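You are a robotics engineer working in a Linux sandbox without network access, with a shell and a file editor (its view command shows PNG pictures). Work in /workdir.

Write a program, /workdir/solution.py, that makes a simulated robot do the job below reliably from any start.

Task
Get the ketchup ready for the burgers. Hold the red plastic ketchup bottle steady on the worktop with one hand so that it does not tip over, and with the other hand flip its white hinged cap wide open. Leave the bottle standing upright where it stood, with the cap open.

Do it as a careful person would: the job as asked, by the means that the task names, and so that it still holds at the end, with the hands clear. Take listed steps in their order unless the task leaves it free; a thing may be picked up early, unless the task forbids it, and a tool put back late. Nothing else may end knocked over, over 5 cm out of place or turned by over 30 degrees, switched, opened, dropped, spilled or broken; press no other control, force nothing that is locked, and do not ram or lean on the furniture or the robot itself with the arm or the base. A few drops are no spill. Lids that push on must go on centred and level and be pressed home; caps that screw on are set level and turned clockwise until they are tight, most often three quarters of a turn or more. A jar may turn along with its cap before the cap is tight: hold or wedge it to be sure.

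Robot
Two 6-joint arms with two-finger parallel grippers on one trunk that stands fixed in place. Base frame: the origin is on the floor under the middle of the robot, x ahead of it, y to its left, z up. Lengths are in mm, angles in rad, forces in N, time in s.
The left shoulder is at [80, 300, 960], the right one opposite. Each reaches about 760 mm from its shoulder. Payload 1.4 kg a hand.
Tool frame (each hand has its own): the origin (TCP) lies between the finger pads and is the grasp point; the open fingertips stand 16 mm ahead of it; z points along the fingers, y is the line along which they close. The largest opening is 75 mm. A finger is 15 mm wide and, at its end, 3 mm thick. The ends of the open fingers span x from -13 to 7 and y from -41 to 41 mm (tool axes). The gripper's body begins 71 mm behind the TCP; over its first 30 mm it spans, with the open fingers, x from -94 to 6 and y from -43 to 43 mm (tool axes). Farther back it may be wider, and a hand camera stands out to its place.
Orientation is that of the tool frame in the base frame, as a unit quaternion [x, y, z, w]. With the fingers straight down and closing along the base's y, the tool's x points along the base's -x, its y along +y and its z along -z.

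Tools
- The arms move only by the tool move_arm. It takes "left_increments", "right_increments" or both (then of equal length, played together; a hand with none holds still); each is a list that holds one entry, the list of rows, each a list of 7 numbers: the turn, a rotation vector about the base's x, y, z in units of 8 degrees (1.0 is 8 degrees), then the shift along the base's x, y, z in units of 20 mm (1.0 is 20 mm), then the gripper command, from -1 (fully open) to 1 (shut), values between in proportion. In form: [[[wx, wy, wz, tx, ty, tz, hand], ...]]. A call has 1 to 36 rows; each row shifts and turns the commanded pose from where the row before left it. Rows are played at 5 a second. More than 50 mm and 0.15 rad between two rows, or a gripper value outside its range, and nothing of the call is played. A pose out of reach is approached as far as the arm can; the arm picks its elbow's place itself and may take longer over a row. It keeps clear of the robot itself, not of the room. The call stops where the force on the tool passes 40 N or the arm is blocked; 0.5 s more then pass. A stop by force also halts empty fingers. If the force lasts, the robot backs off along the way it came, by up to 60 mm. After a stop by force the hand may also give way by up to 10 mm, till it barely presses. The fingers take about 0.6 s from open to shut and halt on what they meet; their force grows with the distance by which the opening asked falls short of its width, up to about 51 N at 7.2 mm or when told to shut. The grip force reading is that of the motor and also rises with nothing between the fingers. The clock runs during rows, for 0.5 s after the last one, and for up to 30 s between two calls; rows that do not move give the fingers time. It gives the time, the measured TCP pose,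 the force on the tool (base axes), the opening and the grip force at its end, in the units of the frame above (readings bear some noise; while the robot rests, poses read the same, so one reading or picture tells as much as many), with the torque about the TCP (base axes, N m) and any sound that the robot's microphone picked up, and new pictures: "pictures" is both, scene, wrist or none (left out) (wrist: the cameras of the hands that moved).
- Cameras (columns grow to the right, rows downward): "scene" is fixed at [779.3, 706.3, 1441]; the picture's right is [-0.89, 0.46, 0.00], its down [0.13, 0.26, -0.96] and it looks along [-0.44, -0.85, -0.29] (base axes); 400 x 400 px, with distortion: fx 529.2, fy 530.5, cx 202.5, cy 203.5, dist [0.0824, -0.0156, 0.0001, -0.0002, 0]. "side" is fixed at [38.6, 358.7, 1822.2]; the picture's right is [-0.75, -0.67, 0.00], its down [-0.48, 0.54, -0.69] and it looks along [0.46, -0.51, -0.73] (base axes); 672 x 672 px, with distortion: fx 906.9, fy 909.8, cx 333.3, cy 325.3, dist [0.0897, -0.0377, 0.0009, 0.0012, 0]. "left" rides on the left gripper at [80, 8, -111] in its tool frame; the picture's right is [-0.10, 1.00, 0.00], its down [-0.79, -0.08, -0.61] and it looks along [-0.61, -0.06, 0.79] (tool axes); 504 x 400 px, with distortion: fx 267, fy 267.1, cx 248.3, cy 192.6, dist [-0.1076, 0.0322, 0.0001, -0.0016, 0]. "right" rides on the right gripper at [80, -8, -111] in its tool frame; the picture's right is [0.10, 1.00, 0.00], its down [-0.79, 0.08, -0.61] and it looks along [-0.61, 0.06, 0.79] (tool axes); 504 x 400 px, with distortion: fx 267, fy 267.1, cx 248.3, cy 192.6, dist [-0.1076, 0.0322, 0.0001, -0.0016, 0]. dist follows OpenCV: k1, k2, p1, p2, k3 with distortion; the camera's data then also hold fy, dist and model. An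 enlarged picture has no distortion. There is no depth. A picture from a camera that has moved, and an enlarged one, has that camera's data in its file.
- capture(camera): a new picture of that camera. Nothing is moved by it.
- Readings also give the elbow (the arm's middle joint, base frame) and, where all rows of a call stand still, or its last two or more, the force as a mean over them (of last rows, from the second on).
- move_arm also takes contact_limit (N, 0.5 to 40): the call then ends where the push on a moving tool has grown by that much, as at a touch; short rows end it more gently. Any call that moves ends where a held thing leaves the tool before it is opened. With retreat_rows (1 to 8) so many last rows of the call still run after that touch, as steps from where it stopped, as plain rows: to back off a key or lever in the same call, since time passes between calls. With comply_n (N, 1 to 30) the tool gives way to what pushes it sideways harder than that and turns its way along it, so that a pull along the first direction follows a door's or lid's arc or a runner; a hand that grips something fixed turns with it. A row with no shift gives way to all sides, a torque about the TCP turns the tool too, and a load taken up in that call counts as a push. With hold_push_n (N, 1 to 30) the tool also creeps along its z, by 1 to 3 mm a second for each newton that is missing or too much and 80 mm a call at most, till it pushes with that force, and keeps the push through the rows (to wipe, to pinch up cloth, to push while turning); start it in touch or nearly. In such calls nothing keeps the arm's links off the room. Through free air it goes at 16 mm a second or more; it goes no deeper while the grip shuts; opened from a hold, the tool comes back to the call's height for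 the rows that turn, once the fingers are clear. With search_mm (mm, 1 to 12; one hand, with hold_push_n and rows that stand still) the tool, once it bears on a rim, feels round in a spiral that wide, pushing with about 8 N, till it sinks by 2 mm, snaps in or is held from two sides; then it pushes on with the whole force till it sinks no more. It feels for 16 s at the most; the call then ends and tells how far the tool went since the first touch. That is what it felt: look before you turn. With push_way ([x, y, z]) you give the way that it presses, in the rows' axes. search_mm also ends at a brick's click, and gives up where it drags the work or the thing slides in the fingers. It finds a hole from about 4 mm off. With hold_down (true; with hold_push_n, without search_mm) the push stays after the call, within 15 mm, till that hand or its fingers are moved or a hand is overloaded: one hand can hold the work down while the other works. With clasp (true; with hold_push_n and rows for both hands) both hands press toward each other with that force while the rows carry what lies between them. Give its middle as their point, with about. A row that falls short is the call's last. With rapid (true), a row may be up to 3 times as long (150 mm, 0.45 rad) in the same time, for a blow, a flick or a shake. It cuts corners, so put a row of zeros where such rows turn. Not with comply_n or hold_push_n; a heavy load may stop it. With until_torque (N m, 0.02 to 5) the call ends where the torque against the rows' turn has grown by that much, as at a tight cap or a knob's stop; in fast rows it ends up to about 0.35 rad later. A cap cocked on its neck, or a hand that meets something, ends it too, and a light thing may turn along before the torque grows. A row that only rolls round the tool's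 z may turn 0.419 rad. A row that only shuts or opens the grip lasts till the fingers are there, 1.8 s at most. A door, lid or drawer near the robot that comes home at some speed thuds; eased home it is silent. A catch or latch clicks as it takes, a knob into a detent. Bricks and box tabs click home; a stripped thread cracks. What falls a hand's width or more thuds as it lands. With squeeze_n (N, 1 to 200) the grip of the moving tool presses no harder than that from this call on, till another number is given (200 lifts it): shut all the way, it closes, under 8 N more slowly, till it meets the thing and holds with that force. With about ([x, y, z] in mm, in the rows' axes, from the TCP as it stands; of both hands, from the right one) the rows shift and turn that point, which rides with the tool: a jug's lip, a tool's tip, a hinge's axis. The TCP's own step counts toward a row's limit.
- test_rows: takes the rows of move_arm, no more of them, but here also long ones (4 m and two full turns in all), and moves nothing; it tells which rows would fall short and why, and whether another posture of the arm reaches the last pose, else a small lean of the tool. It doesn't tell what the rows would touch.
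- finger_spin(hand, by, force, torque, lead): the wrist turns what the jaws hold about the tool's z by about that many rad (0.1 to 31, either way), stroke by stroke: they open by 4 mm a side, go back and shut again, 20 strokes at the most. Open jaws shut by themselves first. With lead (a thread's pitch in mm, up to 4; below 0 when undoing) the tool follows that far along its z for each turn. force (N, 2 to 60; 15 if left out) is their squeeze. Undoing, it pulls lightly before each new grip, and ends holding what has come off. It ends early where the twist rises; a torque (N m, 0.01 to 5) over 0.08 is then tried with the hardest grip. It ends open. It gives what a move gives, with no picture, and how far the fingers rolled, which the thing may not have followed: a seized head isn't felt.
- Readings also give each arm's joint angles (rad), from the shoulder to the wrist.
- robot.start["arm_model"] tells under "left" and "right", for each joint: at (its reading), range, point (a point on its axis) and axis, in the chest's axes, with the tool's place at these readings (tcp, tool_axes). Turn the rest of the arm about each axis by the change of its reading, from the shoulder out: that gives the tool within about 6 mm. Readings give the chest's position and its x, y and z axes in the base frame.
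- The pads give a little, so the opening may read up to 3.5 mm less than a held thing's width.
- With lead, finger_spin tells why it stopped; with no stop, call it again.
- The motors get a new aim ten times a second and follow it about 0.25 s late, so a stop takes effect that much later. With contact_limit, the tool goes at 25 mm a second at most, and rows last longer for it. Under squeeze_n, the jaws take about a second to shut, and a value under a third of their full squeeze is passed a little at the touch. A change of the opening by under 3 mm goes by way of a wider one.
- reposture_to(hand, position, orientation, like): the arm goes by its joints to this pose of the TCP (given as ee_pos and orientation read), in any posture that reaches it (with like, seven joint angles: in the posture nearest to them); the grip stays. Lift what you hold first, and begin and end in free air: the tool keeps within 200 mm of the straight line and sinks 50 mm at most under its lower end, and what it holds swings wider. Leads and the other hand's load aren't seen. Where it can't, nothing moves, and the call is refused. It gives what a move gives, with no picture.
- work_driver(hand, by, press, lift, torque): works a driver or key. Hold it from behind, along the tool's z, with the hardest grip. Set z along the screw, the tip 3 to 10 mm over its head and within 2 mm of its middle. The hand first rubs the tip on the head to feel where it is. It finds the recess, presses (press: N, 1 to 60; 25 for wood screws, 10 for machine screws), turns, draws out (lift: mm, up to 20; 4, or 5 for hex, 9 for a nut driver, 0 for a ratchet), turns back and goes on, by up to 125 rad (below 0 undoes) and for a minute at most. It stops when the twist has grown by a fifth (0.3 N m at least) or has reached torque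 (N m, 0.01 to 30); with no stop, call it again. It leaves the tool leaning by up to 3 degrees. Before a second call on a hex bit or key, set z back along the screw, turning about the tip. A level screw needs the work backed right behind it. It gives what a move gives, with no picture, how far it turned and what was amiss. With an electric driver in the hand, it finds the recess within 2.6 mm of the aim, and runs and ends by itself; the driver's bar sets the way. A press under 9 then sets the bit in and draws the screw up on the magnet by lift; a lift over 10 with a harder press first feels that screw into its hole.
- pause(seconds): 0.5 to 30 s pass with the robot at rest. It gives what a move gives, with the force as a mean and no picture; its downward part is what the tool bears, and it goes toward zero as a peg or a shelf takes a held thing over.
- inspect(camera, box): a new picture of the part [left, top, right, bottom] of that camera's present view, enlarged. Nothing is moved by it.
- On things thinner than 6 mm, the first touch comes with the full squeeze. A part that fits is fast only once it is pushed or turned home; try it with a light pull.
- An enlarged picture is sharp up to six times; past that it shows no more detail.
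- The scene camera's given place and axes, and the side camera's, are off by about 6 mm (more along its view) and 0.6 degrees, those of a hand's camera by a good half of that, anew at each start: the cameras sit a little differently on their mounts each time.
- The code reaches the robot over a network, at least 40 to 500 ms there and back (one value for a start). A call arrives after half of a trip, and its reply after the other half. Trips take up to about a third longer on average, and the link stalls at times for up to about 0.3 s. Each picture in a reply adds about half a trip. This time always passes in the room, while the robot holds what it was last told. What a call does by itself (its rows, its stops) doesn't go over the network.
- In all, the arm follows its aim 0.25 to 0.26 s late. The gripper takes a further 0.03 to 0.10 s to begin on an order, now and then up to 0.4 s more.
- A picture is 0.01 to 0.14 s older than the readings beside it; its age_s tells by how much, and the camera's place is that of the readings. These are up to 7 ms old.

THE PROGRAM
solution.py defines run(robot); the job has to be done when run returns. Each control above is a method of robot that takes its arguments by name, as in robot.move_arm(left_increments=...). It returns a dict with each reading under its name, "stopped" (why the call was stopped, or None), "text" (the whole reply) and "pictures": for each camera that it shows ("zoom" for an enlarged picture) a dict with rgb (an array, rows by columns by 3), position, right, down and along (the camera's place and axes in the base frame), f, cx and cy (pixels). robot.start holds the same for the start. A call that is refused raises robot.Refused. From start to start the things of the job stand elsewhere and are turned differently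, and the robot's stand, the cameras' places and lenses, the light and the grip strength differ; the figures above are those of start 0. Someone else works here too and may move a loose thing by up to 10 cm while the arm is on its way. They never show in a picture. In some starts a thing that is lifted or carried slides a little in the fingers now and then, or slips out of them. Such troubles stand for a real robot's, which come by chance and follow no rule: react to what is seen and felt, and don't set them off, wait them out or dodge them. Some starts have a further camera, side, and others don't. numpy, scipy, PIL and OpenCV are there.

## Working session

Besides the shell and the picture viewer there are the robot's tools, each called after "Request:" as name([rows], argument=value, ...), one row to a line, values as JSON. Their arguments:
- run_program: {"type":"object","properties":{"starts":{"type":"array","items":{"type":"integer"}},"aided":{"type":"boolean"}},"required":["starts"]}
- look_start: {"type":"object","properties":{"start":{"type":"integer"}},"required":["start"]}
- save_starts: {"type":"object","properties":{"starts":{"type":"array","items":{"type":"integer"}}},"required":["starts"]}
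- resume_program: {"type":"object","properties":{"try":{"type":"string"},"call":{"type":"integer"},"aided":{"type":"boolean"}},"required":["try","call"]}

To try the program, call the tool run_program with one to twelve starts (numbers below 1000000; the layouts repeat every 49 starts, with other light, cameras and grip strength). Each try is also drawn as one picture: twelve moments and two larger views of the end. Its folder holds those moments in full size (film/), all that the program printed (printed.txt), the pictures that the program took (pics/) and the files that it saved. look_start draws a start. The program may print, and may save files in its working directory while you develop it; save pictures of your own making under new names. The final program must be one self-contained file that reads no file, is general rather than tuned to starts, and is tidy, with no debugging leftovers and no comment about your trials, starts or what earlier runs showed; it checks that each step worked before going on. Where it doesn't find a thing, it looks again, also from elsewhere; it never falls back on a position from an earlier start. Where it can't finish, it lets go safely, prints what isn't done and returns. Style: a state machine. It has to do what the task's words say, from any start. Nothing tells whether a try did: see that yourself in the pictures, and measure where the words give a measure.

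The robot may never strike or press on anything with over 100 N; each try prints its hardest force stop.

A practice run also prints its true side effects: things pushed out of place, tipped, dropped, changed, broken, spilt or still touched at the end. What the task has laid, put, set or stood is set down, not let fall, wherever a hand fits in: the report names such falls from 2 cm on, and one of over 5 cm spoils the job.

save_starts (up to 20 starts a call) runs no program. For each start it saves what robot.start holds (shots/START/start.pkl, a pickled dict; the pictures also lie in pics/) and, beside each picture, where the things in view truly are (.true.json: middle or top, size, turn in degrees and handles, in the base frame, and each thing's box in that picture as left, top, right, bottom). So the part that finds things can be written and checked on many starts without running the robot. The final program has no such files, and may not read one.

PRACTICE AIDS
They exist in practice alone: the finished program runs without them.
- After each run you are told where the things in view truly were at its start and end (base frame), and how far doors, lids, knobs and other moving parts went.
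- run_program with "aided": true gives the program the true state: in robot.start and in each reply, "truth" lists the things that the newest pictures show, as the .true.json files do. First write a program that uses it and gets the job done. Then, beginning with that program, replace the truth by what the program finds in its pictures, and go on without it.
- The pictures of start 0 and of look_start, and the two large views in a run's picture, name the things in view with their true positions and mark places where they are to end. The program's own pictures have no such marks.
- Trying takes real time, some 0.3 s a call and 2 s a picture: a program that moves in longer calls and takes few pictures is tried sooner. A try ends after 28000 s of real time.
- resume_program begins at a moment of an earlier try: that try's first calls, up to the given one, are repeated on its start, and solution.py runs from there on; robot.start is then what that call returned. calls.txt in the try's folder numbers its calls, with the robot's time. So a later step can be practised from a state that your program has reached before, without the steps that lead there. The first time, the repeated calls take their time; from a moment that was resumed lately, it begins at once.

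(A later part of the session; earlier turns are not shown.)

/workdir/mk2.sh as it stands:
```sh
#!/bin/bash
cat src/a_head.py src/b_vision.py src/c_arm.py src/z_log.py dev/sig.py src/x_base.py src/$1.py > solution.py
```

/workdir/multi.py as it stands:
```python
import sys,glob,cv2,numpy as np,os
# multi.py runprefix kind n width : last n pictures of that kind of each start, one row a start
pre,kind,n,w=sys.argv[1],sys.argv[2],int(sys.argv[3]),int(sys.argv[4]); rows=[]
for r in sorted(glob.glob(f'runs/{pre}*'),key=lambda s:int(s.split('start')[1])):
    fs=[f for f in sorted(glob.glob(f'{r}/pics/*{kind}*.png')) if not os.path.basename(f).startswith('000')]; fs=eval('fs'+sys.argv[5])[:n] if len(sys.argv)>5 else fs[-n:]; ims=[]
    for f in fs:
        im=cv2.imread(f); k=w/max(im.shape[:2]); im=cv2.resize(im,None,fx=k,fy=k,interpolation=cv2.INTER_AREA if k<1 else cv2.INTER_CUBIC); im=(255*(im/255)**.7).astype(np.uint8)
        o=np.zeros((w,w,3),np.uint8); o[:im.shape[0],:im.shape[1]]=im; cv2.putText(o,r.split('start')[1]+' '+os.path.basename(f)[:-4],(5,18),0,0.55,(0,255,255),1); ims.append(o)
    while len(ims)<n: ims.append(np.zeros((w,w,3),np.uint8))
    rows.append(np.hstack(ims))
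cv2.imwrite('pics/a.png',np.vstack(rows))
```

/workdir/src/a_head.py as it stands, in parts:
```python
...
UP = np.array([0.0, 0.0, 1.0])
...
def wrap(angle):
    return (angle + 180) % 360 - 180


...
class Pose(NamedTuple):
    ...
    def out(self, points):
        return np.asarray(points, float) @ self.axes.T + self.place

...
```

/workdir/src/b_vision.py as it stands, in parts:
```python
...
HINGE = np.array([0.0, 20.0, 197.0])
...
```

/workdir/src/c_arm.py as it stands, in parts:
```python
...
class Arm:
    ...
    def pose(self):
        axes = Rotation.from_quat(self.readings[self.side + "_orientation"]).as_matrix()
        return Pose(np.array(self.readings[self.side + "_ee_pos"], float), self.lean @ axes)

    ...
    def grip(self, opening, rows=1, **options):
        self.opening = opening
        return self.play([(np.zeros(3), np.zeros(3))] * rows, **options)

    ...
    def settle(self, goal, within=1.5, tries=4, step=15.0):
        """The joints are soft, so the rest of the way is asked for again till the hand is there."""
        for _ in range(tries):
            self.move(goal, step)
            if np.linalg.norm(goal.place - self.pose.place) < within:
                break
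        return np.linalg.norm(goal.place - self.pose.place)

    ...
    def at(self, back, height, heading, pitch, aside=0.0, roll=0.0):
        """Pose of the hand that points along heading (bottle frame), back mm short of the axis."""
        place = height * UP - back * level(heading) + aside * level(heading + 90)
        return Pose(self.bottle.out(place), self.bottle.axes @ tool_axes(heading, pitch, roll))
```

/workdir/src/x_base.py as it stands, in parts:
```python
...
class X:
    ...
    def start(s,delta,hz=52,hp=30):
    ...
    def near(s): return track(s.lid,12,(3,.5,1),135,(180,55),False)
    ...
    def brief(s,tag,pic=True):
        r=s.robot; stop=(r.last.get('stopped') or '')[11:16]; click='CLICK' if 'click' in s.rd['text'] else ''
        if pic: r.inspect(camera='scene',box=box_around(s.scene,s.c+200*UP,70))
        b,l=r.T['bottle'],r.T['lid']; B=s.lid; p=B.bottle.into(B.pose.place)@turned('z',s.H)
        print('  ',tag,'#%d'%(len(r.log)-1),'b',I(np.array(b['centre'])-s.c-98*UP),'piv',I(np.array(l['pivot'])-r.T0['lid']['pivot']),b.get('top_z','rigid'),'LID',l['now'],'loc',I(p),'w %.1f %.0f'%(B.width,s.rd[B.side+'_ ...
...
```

```bash
cd /workdir; ls runs | tr '\n' ' '; for r in runs/032*; do echo == $r; cat $r/printed.txt | cut -c1-150; done; python3 multi.py 032 zoom 7 190 '[2:]'
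```

```text
004_start0 004_start3 004_start9 005_start0 006_start0 007_start0 008_start0 009_start0 010_start0 011_start0 012_start0 013_start0 014_start21 014_start26 015_start11 015_start14 015_start19 015_start24 015_start31 015_start4 015_start44 015_start9 016_start0 016_start26 017_start26 018_start26 020_start124 020_start173 020_start26 020_start75 021_start0 022_start124 022_start173 022_start26 022_start75 023_start124 023_start173 023_start26 023_start75 024_start75 025_start124 025_start173 025_start222 025_start26 025_start271 025_start75 026_start124 026_start173 026_start222 026_start26 026_start271 026_start75 027_start124 027_start173 027_start222 027_start26 027_start271 027_start320 027_start369 027_start75 028_start124 028_start173 028_start222 028_start26 028_start271 028_start320 028_start369 028_start75 029_start124 029_start173 029_start222 029_start26 029_start271 029_start320 029_start369 029_start75 030_start320 031_start320 032_start0 032_start11 032_start19 032_start26 032_start30 032_start33 032_start34 032_start75 033_start0 033_start11 033_start17 033_start19 033_start21 033_start25 033_start26 033_start30 033_start33 033_start34 033_start36 033_start38 == runs/032_start0
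left [-4,-12,14] yaw -2 ev 0.03 mount [0.9 3.5 0.1]
right [1,6,-15] yaw 1 ev 0.69 mount [ 1.   0.2 -1.1]
holder left gamma -180 strain 0.0 0.0
  see l [130,1,113] d [-1.7  0.8  0.7] yaw 152.5 lean [ 2.3  2.2 -0. ] 0.83
  see l [79,3,72] d [-0.9  2.8 -2.1] yaw 152.4 lean [ 1.5  1.4 -0. ] 0.74
  see l [11,0,63] d [-0.3  1.3  0.9] yaw 152.1 lean [ 1.4  1.6 -0. ] 0.51
  see r [6,106,183] d [ 5.5 -2.8 -7.8] yaw 153.6 lean [ 1.8 -1.  -0. ] 0.44
  see r [-6,71,185] d [-2.6  9.5  2.7] yaw 153.6 lean [ 2.  -0.3 -0. ] 0.58
z 180 back 0
  see r [-15,0,193] d [0. 0. 0.] yaw 153.6 lean [ 2.  -0.3 -0. ] 0.00
   rigid #32 b [36,71,-14] piv [71,134,-29] 1080.0 LID 0.1 loc [0,-15,193] w 55.5 0 wh 74.8 
  see r [-12,-5,194] d [-0.2 -0.   0. ] yaw 153.6 lean [ 2.  -0.3 -0. ] 0.00
   pinch #45 b [36,58,-9] piv [69,106,-17] 1092.0 LID 0.5 loc [8,11,195] w 0.1 39 wh 48.9 
   pull #47 b [23,21,2] piv [45,37,1] 1109.0 LID -0.0 loc [47,41,261] w 0.1 40 wh 47.0 
   let go #49 b [23,20,2] piv [44,34,1] 1110.0 LID -0.0 loc [47,38,264] w 56.2 0 wh 46.4 
  see r [36,-48,263] d [0. 0. 0.] yaw 153.6 lean [ 2.  -0.3 -0. ] 0.00
   pinch #61 b [22,18,2] piv [42,31,1] 1111.0 LID -0.0 loc [46,38,260] w 0.0 39 wh 45.6 
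   pull #63 b [22,18,2] piv [41,31,1] 1111.0 LID -0.0 loc [44,39,289] w 0.0 39 wh 45.6 
   let go #65 b [22,18,2] piv [41,30,1] 1111.0 LID -0.0 loc [45,39,282] w 55.5 0 wh 45.5 
== runs/032_start11
left [-1,-14,0] yaw -2 ev 0.77 mount [-1.3 -3.3  1.2]
right [16,-9,-15] yaw -2 ev 0.03 mount [ 0.8  0.5 -3.6]
holder right gamma -180 strain 0.0 0.0
  see r [-127,-2,110] d [ 5.4 -4.1 -1.8] yaw 45.5 lean [-1.6 -6.2  0.1] 0.89
  see r [-81,-2,75] d [-2.  -3.  -0.2] yaw 45.9 lean [-1.  -6.9  0. ] 0.79
  see r [-11,0,62] d [ 0.9 -0.8 -0.7] yaw 46.0 lean [-0.9 -6.9  0. ] 0.47
  see l [-10,107,185] d [-8.7 -3.9 -1. ] yaw 45.2 lean [-1.9 -0.3  0. ] 0.43
  see l [2,67,188] d [0.9 8.2 2.5] yaw 45.1 lean [-2.7  0.4  0. ] 0.68
z 180 back 8
  see l [5,6,196] d [0. 0. 0.] yaw 45.1 lean [-2.7  0.4  0. ] 0.00
   rigid #33 b [49,-54,-12] piv [95,-101,-23] 1085.0 LID -0.0 loc [-6,5,196] w 56.0 0 wh 75.2 
  see l [5,6,186] d [-0.5  0.3  1.2] yaw 45.1 lean [-2.7  0.4  0. ] 0.33
   STOP call 45 stopped in row 1 (left hand): the force on the tool passed its limit at 40 N (the readings are from after the 
   pinch #46 b [3,-6,1] piv [4,-4,-1] 1108.0 LID 68.6 loc [-14,-8,208] w 34.4 26 wh 43.4 
   STOP call 47 stopped in row 3 (left hand): the force on the tool passed its limit at 40 N (the readings are from after the 
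   pull #48 b [3,-4,1] piv [4,-6,-1] 1108.0 LID 86.2 loc [-12,4,197] w 36.0 59 wh 40.4 
   let go #50 b [3,-4,1] piv [4,-6,-1] 1107.0 LID 86.1 loc [-13,0,197] w 55.9 0 wh 40.4 
== runs/032_start19
left [9,5,-8] yaw 1 ev 0.03 mount [-3.6 -3.3  2.3]
right [9,-2,-2] yaw -1 ev 0.73 mount [-8.3 -4.   8. ]
holder left gamma -180 strain 0.0 0.0
  see l [127,-4,117] d [-3.4 -4.4 -1. ] yaw 156.1 lean [ 2.1 -2.6 -0. ] 0.79
  see l [80,3,75] d [ 1.4  0.7 -0.3] yaw 155.2 lean [ 2.  -2.8 -0. ] 0.76
  see l [10,0,62] d [-0.7 -1.6 -0.6] yaw 155.0 lean [ 2.1 -2.8 -0. ] 0.45
  see r [-3,108,190] d [-4.9 -0.9  0.4] yaw 152.3 lean [ 0.4 -1.9 -0. ] 0.55
  see r [-5,56,182] d [-3.7  1.1 -1.6] yaw 152.1 lean [ 1.  -2.2 -0. ] 0.80
z 174 back 0
  see r [-1,1,179] d [-0.6  1.  -0.2] yaw 152.1 lean [ 1.  -2.2 -0. ] 1.00
   rigid #34 b [0,0,0] piv [0,0,0] rigid LID -0.0 loc [-1,-1,179] w 56.2 0 wh 75.0 
  see r [-3,-3,180] d [-0.9 -0.2  3. ] yaw 152.1 lean [ 1.  -2.2 -0. ] 0.84
   STOP call 46 stopped in row 1 (right hand): the force on the tool passed its limit at 40 N (the readings are from after the
   pinch #47 b [0,0,2] piv [-1,-1,-1] 1111.0 LID 32.4 loc [14,-6,187] w 35.9 39 wh 42.8 
   pull #49 b [0,0,2] piv [-1,-1,-1] 1110.0 LID 16.5 loc [7,-1,277] w 0.0 39 wh 42.8 
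   let go #51 b [0,0,2] piv [-1,0,-1] 1110.0 LID 16.6 loc [7,0,278] w 55.8 0 wh 42.8 
== runs/032_start26
left [2,-4,18] yaw 0 ev 0.24 mount [ 1.6 -1.  -1.8]
right [2,3,-3] yaw 0 ev 0.81 mount [0.9 1.9 6.6]
holder left gamma 0 strain 0.0 0.0
  see l [-126,-1,118] d [5.2 2.  4.5] yaw -53.0 lean [ 1.4  3.7 -0.1] 0.85
  see l [-82,5,68] d [-1.8  5.1 -2.4] yaw -52.7 lean [ 2.   3.6 -0. ] 0.76
  see l [-11,1,59] d [ 1.   0.  -2.3] yaw -52.8 lean [ 2.   3.6 -0. ] 0.45
  see r [-8,-111,187] d [-7.   1.2 -0.2] yaw -52.7 lean [-2.  -2.7  0. ] 0.75
  see r [-5,-58,185] d [-0.3  3.5  0.9] yaw -53.0 lean [-1.3 -2.7  0. ] 0.56
z 180 back 0
  see r [2,2,188] d [ 2.1  0.1 -1.6] yaw -53.0 lean [-1.3 -2.7  0. ] 0.70
   rigid #35 b [1,1,1] piv [3,1,-1] 1109.0 LID 67.9 loc [2,-2,188] w 55.8 0 wh 75.1 
  see r [2,-1,189] d [ 1.4 -1.1  3.3] yaw -53.0 lean [-1.3 -2.7  0. ] 0.74
   pinch #48 b [0,1,-1] piv [1,0,-3] 1105.0 LID 68.0 loc [3,-1,176] w 17.2 53 wh 40.3 
   pull #50 b [-7,-9,6] piv [-5,-8,3] 1114.0 LID 68.0 loc [-6,-3,187] w 17.1 53 wh 40.1 
   let go #52 b [-8,-6,0] piv [-5,-6,-3] 1107.0 LID 67.7 loc [-5,4,216] w 55.7 1 wh 39.7 
== runs/032_start30
left [14,4,-21] yaw 1 ev 0.73 mount [-1.8 -0.2  1. ]
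right [0,12,18] yaw 1 ev 0.03 mount [ 4.  -2.2  0.3]
holder right gamma -180 strain 0.0 0.0
  see r [-131,-4,111] d [ 4.  -2.2 -0.9] yaw 45.0 lean [-1.6  4.9 -0. ] 0.83
  see r [-76,0,75] d [ 1.6 -0.6 -0.9] yaw 44.4 lean [-2.2  5.1 -0.1] 0.73
  see r [-11,-3,61] d [ 1.  -2.4 -2.1] yaw 44.3 lean [-2.3  4.9 -0.1] 0.50
  see l [5,109,183] d [ 5.5 -1.6 -3.3] yaw 44.5 lean [-2.3 -6.4 -0.1] 0.46
  see l [-2,55,186] d [-1.4  2.   1.5] yaw 44.5 lean [-2.6 -6.5 -0.1] 0.77
z 174 back 8
  see l [-2,8,179] d [-2.2  1.2 -0. ] yaw 44.6 lean [-2.6 -6.5 -0.1] 0.93
   rigid #32 b [0,0,0] piv [0,0,0] rigid LID -0.0 loc [-8,-2,179] w 56.2 0 wh 75.0 
  see l [-1,7,184] d [-1.1  1.   4.8] yaw 44.6 lean [-2.6 -6.5 -0.1] 0.75
   pinch #45 b [4,-5,1] piv [9,-10,0] 1108.0 LID 0.1 loc [-5,-2,183] w 36.5 59 wh 44.1 
   pull #47 b [6,-6,1] piv [12,-12,0] 1117.0 LID -0.0 loc [-5,0,219] w 0.0 46 wh 44.0 
   let go #49 b [7,-7,1] piv [13,-13,1] 1121.0 LID -0.0 loc [-7,1,218] w 56.1 0 wh 44.0 
  see l [3,6,180] d [1.6 0.8 1.9] yaw 44.6 lean [-2.6 -6.5 -0.1] 0.62
   pinch #61 b [13,-13,2] piv [22,-22,2] 1119.0 LID -0.0 loc [-1,-2,180] w 10.0 60 wh 45.4 
   pull #63 b [8,-9,1] piv [12,-14,1] 1120.0 LID -0.0 loc [-28,-6,201] w 2.0 10 wh 43.7 
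   let go #65 b [8,-9,1] piv [13,-14,0] 1120.0 LID -0.0 loc [-21,-11,214] w 56.1 0 wh 43.7 
== runs/032_start33
left [4,-5,6] yaw -0 ev 0.80 mount [-3.2 -1.7 -1.3]
right [13,-5,-11] yaw -2 ev 0.15 mount [1.2 3.3 0.5]
holder right gamma 0 strain 0.0 0.0
  see r [128,3,112] d [-2.8  5.3 -0.7] yaw -130.3 lean [-0.  -3.1  0. ] 0.85
  see r [81,3,73] d [ 2.9  3.2 -0.5] yaw -130.2 lean [ 0.9 -3.9  0. ] 0.78
  see r [10,0,63] d [-1.5  0.2  0.1] yaw -130.4 lean [ 1.  -3.7  0. ] 0.44
  see l [2,-111,189] d [1.5 2.2 0.4] yaw -128.8 lean [-1.  -0.1  0. ] 0.74
  see l [-2,-53,185] d [-1.6  2.3  0. ] yaw -129.1 lean [-0.7 -0.5  0. ] 0.80
z 180 back 8
  see l [0,-9,184] d [ 0.8 -1.3  0.2] yaw -129.1 lean [-0.7 -0.5  0. ] 0.92
   rigid #34 b [0,0,0] piv [0,0,0] rigid LID -0.0 loc [-9,0,184] w 56.1 0 wh 74.9 
  see l [0,-7,182] d [-0.1  0.3 -2. ] yaw -129.1 lean [-0.7 -0.5  0. ] 0.63
   pinch #47 b [-5,4,-1] piv [-7,7,-2] 1105.0 LID 148.9 loc [-10,0,179] w 14.8 46 wh 40.4 
   pull #49 b [-11,17,21] piv [-15,16,19] 1129.0 LID 148.8 loc [-18,2,203] w 13.5 52 wh 40.6 
   let go #51 b [-7,2,0] piv [-6,4,-2] 1107.0 LID 148.8 loc [-16,1,227] w 55.9 0 wh 40.5 
== runs/032_start34
left [6,-4,-9] yaw -1 ev 0.81 mount [-4.9  2.8  7.3]
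right [4,2,-1] yaw -0 ev 0.16 mount [ 5.5  3.7 -7.8]
holder right gamma 0 strain 0.0 0.0
  see r [128,-4,109] d [-4.7  0.  -1. ] yaw -127.1 lean [-2.6 -2.5  0. ] 0.80
  see r [82,1,73] d [2.8 2.5 1.1] yaw -127.1 lean [-2.9 -2.4  0. ] 0.72
  see r [9,-1,61] d [-1.8 -1.4 -2.1] yaw -127.1 lean [-2.9 -2.4  0. ] 0.42
  see l [5,-110,187] d [6.2 1.8 1.1] yaw -128.3 lean [-2.  -3.6 -0. ] 0.81
  see l [1,-51,189] d [1.8 1.  1.4] yaw -128.6 lean [-1.8 -3.7 -0. ] 0.82
z 174 back 8
  see l [-2,-9,179] d [-1.8 -1.1 -0.5] yaw -128.6 lean [-1.8 -3.7 -0. ] 1.00
   rigid #35 b [0,0,0] piv [0,0,0] rigid LID -0.0 loc [-9,2,179] w 55.9 0 wh 74.9 
  see l [-1,-6,177] d [-0.2 -0.7  0.8] yaw -128.6 lean [-1.8 -3.7 -0. ] 0.92
   STOP call 47 stopped in row 1 (left hand): the force on the tool passed its limit at 40 N (the readings are from after the 
   pinch #48 b [0,0,1] piv [0,0,-1] 1109.0 LID 9.1 loc [-11,1,186] w 36.6 49 wh 43.6 
   STOP call 49 stopped in row 1 (left hand): the force on the tool passed its limit at 40 N (the readings are from after the 
   pull #50 b [0,0,1] piv [0,0,-1] 1110.0 LID 16.9 loc [-2,0,219] w 8.6 0 wh 43.3 CLICK
   let go #52 b [0,0,1] piv [0,-1,-1] 1110.0 LID 24.6 loc [-2,-1,219] w 55.6 0 wh 43.3 
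== runs/032_start75
left [0,-3,14] yaw 0 ev 0.23 mount [ 4.1  4.6 -7.6]
right [1,1,-7] yaw -0 ev 0.81 mount [-2.7  1.7  0.5]
holder left gamma 0 strain 0.0 0.0
  see l [-126,-4,111] d [4.4 0.9 0.6] yaw -52.2 lean [ 1.7  4.2 -0. ] 0.94
  see l [-81,5,72] d [-1.8  4.7 -3. ] yaw -52.4 lean [ 1.8  3.9 -0. ] 0.78
  see l [-12,2,61] d [ 0.4  1.8 -1.9] yaw -52.6 lean [ 1.9  3.8 -0. ] 0.47
  see r [-9,-109,184] d [-5.5  1.2 -5. ] yaw -52.9 lean [-2.2 -2.5  0. ] 0.78
  see r [-4,-57,185] d [-0.7  4.1  1. ] yaw -53.1 lean [-1.8 -2.4  0. ] 0.56
z 174 back 0
  see r [-12,4,180] d [0. 0. 0.] yaw -53.1 lean [-1.8 -2.4  0. ] 0.00
   rigid #33 b [29,26,1] piv [27,10,-1] 1118.0 LID -0.0 loc [4,12,180] w 56.4 3 wh 73.6 
  see r [7,-3,172] d [ 0.2 -1.1  3.6] yaw -53.1 lean [-1.8 -2.4  0. ] 0.39
   pinch #46 b [18,10,1] piv [19,-6,0] 1119.0 LID 0.2 loc [1,5,175] w 16.7 59 wh 46.2 CLICK
   pull #48 b [12,-2,1] piv [12,-20,-1] 1121.0 LID 0.3 loc [0,29,283] w 0.3 35 wh 43.6 
   let go #50 b [12,-2,1] piv [11,-19,-1] 1122.0 LID 0.3 loc [1,30,280] w 56.2 0 wh 43.6 
  see r [1,5,184] d [ 0.5  0.2 -0.8] yaw -53.1 lean [-1.8 -2.4  0. ] 0.38
   STOP call 59 stopped in row 1 (right hand): the arm was blocked (hand on the other arm); the commanded pose is now the meas
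   STOP call 61 stopped in row 1 (right hand): the force on the tool passed its limit at 40 N (the readings are from after the
   pinch #62 b [11,-2,1] piv [10,-19,0] 1109.0 LID 7.7 loc [13,-3,222] w 29.6 0 wh 38.4 CLICK
   pull #64 b [12,-2,2] piv [13,-20,0] 1111.0 LID 17.0 loc [4,1,279] w 0.0 46 wh 37.6 
   let go #66 b [12,-2,2] piv [13,-20,0] 1111.0 LID 17.0 loc [4,0,279] w 56.2 0 wh 37.6 
```

View /workdir/pics/a.png

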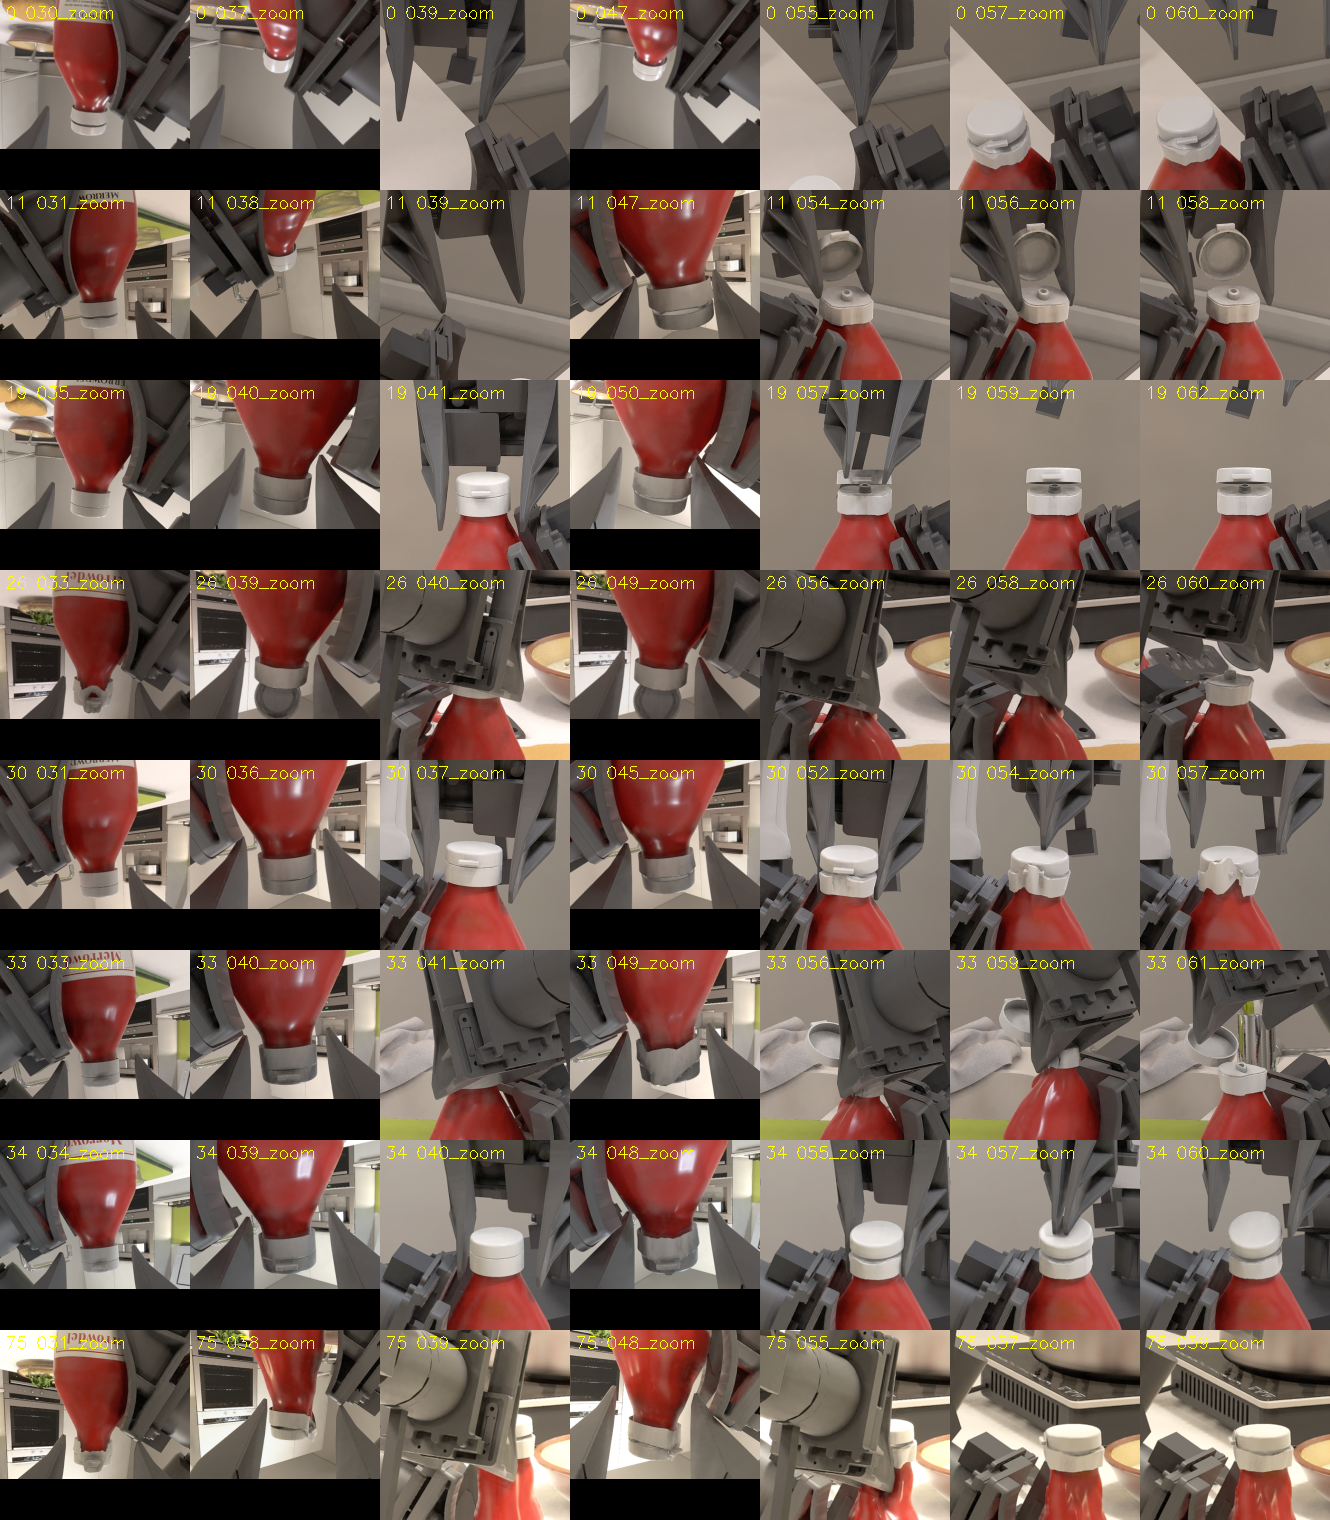

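```bash
cd /workdir; ls -lt dev | awk '{print $8,$9,$5}' | head -20 | tr '\n' ';'; for f in g7 g8 g9 h1 h2; do echo; echo "== $f"; cat dev/$f.py | cut -c1-220; done
```

```text
  ;18:01 h3.py 1064;17:54 h2.py 1037;17:43 h1.py 2026;17:31 g9.py 1176;17:31 lib2.py 4566;17:22 g8.py 2759;17:14 g7.py 2096;17:05 g6.py 1142;16:59 g5.py 673;16:55 g4.py 719;16:50 g3.py 637;16:44 g2.py 577;16:34 g1.py 1975;16:34 sig.py 1988;16:20 f3.py 1008;16:11 f2.py 736;16:10 f1.py 897;16:09 vis.py 8395;16:05 e9.py 155;
== g7
def exp(d):
    V=start_no(d.robot)//49; print('V',V)
    c,h,hb=setup(d); H=hb+90; hz,hp,hx=66,25,12; cc=c+1115*UP
    for k in ('left','right'):
        p,R=d.cmd[k]; d.go(k,[([p[0]-10,p[1],1010],R)],quiet=True)
    d.goto('left',c+1020*UP-120*hd(h),ori(h,hp),quiet=True,n=1); see(d,'left')
    d.grip['right']=1-2*52/75 if V in(1,2) else 1
    d.goto('right',c+1125*UP-100*hd(h+90),ori(h+90,15),quiet=True,n=1); see(d,'right')
    servo(d,'left',(hz+5)*UP-75*hd(hb),hb,hp,coarse=True,n=1); servo(d,'left',hz*UP-hx*hd(hb),hb,hp)
    def look(): d.zoom('scene',cc,70); d.tt(); print('      loc',loc(d,'right'),d.r['right_grip_width'],d.r['right_contact_force'])
    def to(y,z,p=3,**kw): d.goto('right',*rel(d,'right',[0,y,z],H,p),quiet=True,tol=.8,n=4,step=12,**kw)
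    if V==0:
        d.setgrip('left',1,squeeze_n=200); look()
        p,R=d.cmd['left']; d.go('left',[(p-60*UP,R)]); look(); return
    if V==2:
        servo(d,'right',[0,-50,207],H,3,coarse=True); to(0,204); p0=loc(d,'right')
        d.setgrip('right',1,squeeze_n=200)
        d.go('right',[d.cmd['right']]*20,hold_push_n=20,push_way=[0,0,-1],hold_down=True); print(d.r['text'][-300:]); look()
        d.setgrip('left',1,squeeze_n=30); look()
        if d.r['right_grip_width']>25:
            both(d,{'right':rel(d,'right',arc(20,p0),H,23)},1,rapid=True); look()
        return
    servo(d,'right',[0,-52,182],H,3,coarse=True)
    d.setgrip('left',1,squeeze_n=35); p,R=d.cmd['left']; d.go('left',[(p-50*UP,R)]); look()
    if V==1:
        to(-20,182); look(); d.setgrip('right',1,squeeze_n=25); look()
        for z in (210,240,270):
            d.go('right',[rel(d,'right',[0,-20,z],H,3)],step=10); look()
            if loc(d,'right')[2]>215: break
    if V in(3,4,5):
        y={3:-32,4:-32,5:-25}[V]
        d.go('right',[rel(d,'right',[0,y,178],H,3)],step=5); look()
        if V==4: both(d,{'right':rel(d,'right',[0,y,260],H,3)},1,rapid=True); look()
        else:
          for z in (200,220,240,260):
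            d.go('right',[rel(d,'right',[0,y,z],H,3)],step=7); look()
            if loc(d,'right')[2]>215: break

== g8
def exp(d):
    V=start_no(d.robot)//49; print('V',V)
    c,h,hb=setup(d); H=hb+90; hz,hp,hx=66,25,12; cc=c+1115*UP
    for k in ('left','right'):
        p,R=d.cmd[k]; d.go(k,[([p[0]-10,p[1],1010],R)],quiet=True)
    d.goto('left',c+1020*UP-120*hd(h),ori(h,hp),quiet=True,n=1); see(d,'left',say=False)
    d.grip['right']=1-2*52/75 if V in(0,1,2,4,7) else 1
    d.goto('right',c+1125*UP-100*hd(h+90),ori(h+90,15),quiet=True,n=1); see(d,'right',say=False)
    servo(d,'left',(hz+5)*UP-75*hd(hb),hb,hp,coarse=True,n=1); servo(d,'left',hz*UP-(20 if V in(0,1,2) else hx)*hd(hb),hb,hp)
    def look(): d.zoom('scene',cc,70); d.tt(); print('      loc',loc(d,'right'),d.r['right_grip_width'],d.r['right_contact_force'],'click' in d.r['text'] or ''); return d.thing('lid')['now']>3
    def to(y,z,p=3,**kw): d.goto('right',*rel(d,'right',[0,y,z],H,p),quiet=True,tol=.8,n=4,step=12,**kw)
    if V in(0,1,2):
        y,z=(-12,172) if V==2 else (-20,186)
        servo(d,'right',[0,-52,z],H,3,coarse=True); d.setgrip('left',1,squeeze_n=35 if V==1 else 200,quiet=True)
        to(y,z); look(); d.setgrip('right',1,squeeze_n=200,quiet=True)
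        if look(): return
        for dz in (35,70):
            both(d,{'right':rel(d,'right',[0,y,z+dz],H,3-dz/8),'left':(d.cmd['left'][0]-25*UP,d.cmd['left'][1])},3)
            if look() or loc(d,'right')[2]>215: break
    if V==3:
        servo(d,'right',[0,-40,225],H,20,coarse=True); d.setgrip('left',1,squeeze_n=200,quiet=True); to(2,222,20); look()
        for y,z in ((2,170),(25,170),(25,230)):
            d.go('right',[rel(d,'right',[0,y,z],H,26)],step=20,quiet=True)
            if look(): return
    if V==4:
        servo(d,'right',[0,-50,207],H,3,coarse=True); to(0,201); d.setgrip('left',1,squeeze_n=200,quiet=True); look()
        d.grip['right']=1; both(d,{'right':rel(d,'right',[0,0,201],H,20)},2,squeeze_n=200); look()
    if V==5:
        servo(d,'right',[0,-55,190],H,0,coarse=True); servo(d,'right',[0,-42,190],H,0); servo(d,'right',[0,-38,190],H,0,n=1); p,R=d.cmd['right']
        d.go('right',[(p+25*UP,R)],step=5,quiet=True); look(); d.setgrip('left',1,squeeze_n=35,quiet=True); look()
    if V==6:
        servo(d,'right',[0,-55,190],H,0,coarse=True,n=1); servo(d,'right',[0,-50,191],H,0,90,coarse=True); d.setgrip('left',1,squeeze_n=35,quiet=True); look()
        for y,z in ((-30,190),(-28,215),(-28,240)):
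            d.go('right',[rel(d,'right',[0,y,z],H,0,90)],step=10,quiet=True)
            if look() or loc(d,'right')[2]>215: break
    if V==7:
        servo(d,'right',[0,-50,207],H,3,coarse=True); to(0,205); d.setgrip('right',1,squeeze_n=200,quiet=True); p0=loc(d,'right')
        both(d,{'right':rel(d,'right',arc(3,p0),H,6)},2); look(); d.setgrip('left',1,squeeze_n=35,quiet=True); look()

== g9
def exp(d):
    V=start_no(d.robot)//49
    z,wpre,wait,up,n=[(186,48,1,90,1),(186,42,0,90,1),(186,42,1,90,1),(194,48,1,90,1),(194,44,0,90,1),(186,48,0,90,3),(186,39,0,90,1),(186,48,0,90,2)][V]
    print('V',V,z,wpre,wait,up,n)
    c,hb,H=prep2(d,hz=62); cc=c+1115*UP
    def look(t=''): d.zoom('scene',cc,70); return brief(d,t)
    def to(y,z,p=3,n=4,**kw): d.goto('right',*rel(d,'right',[0,y,z],H,p),quiet=True,tol=1.2,n=n,step=20,**kw)
    servo(d,'right',[0,-40,212],H,18,coarse=True); piv0=np.array(d.thing('lid')['pivot']); pos0,R0=d.S['b']['right']
    d.setgrip('left',1,squeeze_n=25,quiet=True)
    for k in range(2):
        d.grip['right']=1-2*54/75; d.S['b']['right']=(pos0+np.array(d.thing('lid')['pivot'])-piv0,R0)
        if k==0: to(-10,205,18,n=1)
        look(); d.S['b']['right']=(pos0+np.array(d.thing('lid')['pivot'])-piv0,R0)
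        to(0,z,18,n=3); d.width('right',wpre,quiet=True); look('pre')
        g=1-2*31/75; ax=d.pose('right')[1][:,1]
        rows=[[0,0,0,0,0,.1,g]]*wait+[[*(-ax*10/8/n),0,0,up/20/n,g]]*n
        d.took('',d.robot.move_arm(right_increments=[[[float(x) for x in r] for r in rows]],rapid=True))
        if look('flick')>5: break

== h1
def exp(d):
    V=start_no(d.robot)//49
    z,wait,up,n,press=[(180,1,90,2,0),(180,0,90,2,0),(180,2,90,3,0),(180,2,90,6,0),(180,2,90,12,0),(176,1,90,2,0),(180,1,90,2,30),(180,2,90,6,30)][V]
    print('V',V,z,wait,up,n,press)
    c,hb,H=prep2(d,hz=62); cc=c+1115*UP
    def look(t=''): d.zoom('scene',cc,70); return brief(d,t)
    def to(y,z,p=3,n=4,**kw): d.goto('right',*rel(d,'right',[0,y,z],H,p),quiet=True,tol=1.2,n=n,step=20,**kw)
    servo(d,'right',[0,-40,212],H,18,coarse=True); piv0=np.array(d.thing('lid')['pivot']); pos0,R0=d.S['b']['right']
    d.setgrip('left',1,squeeze_n=25,quiet=True)
    if press: p,R=d.cmd['left']; d.go('left',[(p-press*UP,R)],quiet=True)
    def upd(): d.S['b']['right']=(pos0+np.array(d.thing('lid')['pivot'])-piv0,R0)
    for k in range(3):
        d.grip['right']=1-2*54/75; upd()
        if k==0: to(-10,205,18,n=1)
        d.cap('right'); upd()
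        to(0,z,18,n=5); d.width('right',46,quiet=True,squeeze_n=200); look('pre')
        g=1-2*31/75; ax=d.pose('right')[1][:,1]
        rows=[[0,0,0,0,0,.1,g]]*wait+[[*(-ax*10/8/n),0,0,up/20/n,g]]*n
        d.took('',d.robot.move_arm(right_increments=[[[float(x) for x in r] for r in rows]],rapid=True))
        a=look('flick')
        if a>5: break
    else: return
    d.cmd['right']=d.pose('right'); d.width('right',56,quiet=True)
    to(-45,235,20,n=2); d.cap('right'); a=look('back'); upd()
    def at(a): p=arc(a,[0,0,201]); return p[1]-4,p[2]+2
    to(*at(a),20,n=5); d.setgrip('right',1,squeeze_n=8,quiet=True); a=look('pinch')
    for b in (70,100,130,155):
        d.cmd['right']=d.pose('right')
        d.go('right',[rel(d,'right',[0,*at(t)],H,20) for t in np.linspace(a,b,4)[1:]],quiet=True); a=look('arc%d'%b)
    d.width('right',56,quiet=True); look('open')
    to(20,250,20,n=1); to(-60,250,20,n=1); d.cap('right')
    d.cmd['left']=d.pose('left')
    if press: p,R=d.cmd['left']; d.go('left',[(p+press*UP,R)],quiet=True)
    d.setgrip('left',-1,quiet=True); look('free'); d.took('',d.robot.pause(seconds=3)); look('end')

== h2
def exp(d):
    c=d.S['c']; H=d.S['hb']+90; cc=c+1115*UP; d.grip['left']=1; d.grip['right']=1-2*56/75
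    def look(t=''): d.zoom('scene',cc,70); return brief(d,t)
    def to(y,z,p=3,n=4,**kw): d.goto('right',*rel(d,'right',[0,y,z],H,p),quiet=True,tol=1.2,n=n,step=20,**kw)
    a=look('start')
    to(4,211,20,n=5); d.setgrip('right',1,squeeze_n=45,quiet=True); a=look('pinch')
    to(14,214,20,n=1); look('a')
    to(24,214,20,n=1); look('b')
    d.width('right',56,quiet=True); look('open')
    to(-30,218,20,n=2); d.width('right',4,quiet=True); to(-20,218,20,n=3); look('shut')
    for y in (-5,5,15,25,35): to(y,218,20,n=1); look('push%d'%y); print(d.r['right_contact_force'])
    to(35,208,20,n=1); look('down')
    to(20,250,20,n=1); to(-60,250,20,n=1); d.cap('right'); look('away')
    d.cmd['left']=d.pose('left'); p,R=d.cmd['left']; d.go('left',[(p+30*UP,R)],quiet=True)
    cb=c+1000*UP
    for w in (40,45,50,55,60,66,75):
        d.width('left',w,quiet=True); d.zoom('scene',cb,130); brief(d,'free'); print(d.pose('left')[0])
```

```bash
cd /workdir; cat >> src/x_base.py <<'EOF'
def rows_of(B,steps,opens):
    return [np.r_[np.asarray(t)/8,np.asarray(sh)/20,np.clip(1-2*o/75,-1,1)].tolist() for (t,sh),o in zip(steps,opens)]
def arc_steps(B,angle,n,lift=0,about=HINGE):
    p=B.pose.place; h=B.bottle.out(about); ax=-B.bottle.axes[:,0]
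    P=[h+Rotation.from_rotvec(ax*angle*i/n,degrees=True).apply(p-h) for i in range(n+1)]
    return [(ax*angle/n,P[i+1]-P[i]+lift/n*UP) for i in range(n)]
STILL=(np.zeros(3),np.zeros(3))
def raw(B,steps,opens,**kw):
    B.readings.update(B.robot.move_arm(**{B.side+'_increments':[rows_of(B,steps,opens)]},**kw)); B.opening=opens[-1]
EOF
cat > src/x_3.py <<'EOF'
def exp(x,no):
    kind,z,back,n={26:('R',186,0,4),21:('R',194,0,4),33:('R',201,0,4),34:('R',194,0,2),0:('R',186,0,4),19:('R',194,0,4),11:('R',201,0,4),30:('R',194,0,2),
       17:('L',174,10,0),36:('L',178,17,0),25:('L',172,4,0),38:('L',172,-4,0)}[no]
    x.start(90,58,25); A,B,H=x.hold,x.lid,x.H; print(kind,z,back,n)
    front=abs(wrap(H-90))<45; p=22 if kind=='L' else 2 if front else 30
    A.grip(0,squeeze_n=25)
    for k in range(3):
        B.opening=60
        if k: B.settle(B.at(55,205,H,22),3,2)
        x.near(); B.settle(B.at(back,z,H,p)); B.opening=52; x.near(); B.settle(B.at(back,z,H,p)); x.brief('pre')
        if kind=='R': raw(B,arc_steps(B,30,n),[52]+[26]*(n-1),squeeze_n=200,rapid=n<4)
        else: B.grip(26,2,squeeze_n=200)
        x.brief('act')
        B.grip(60); a=x.brief('let go')
        if a>8: break
EOF
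./mk2.sh x_3; python3 -c "import solution"
```

```text
(no output)
```

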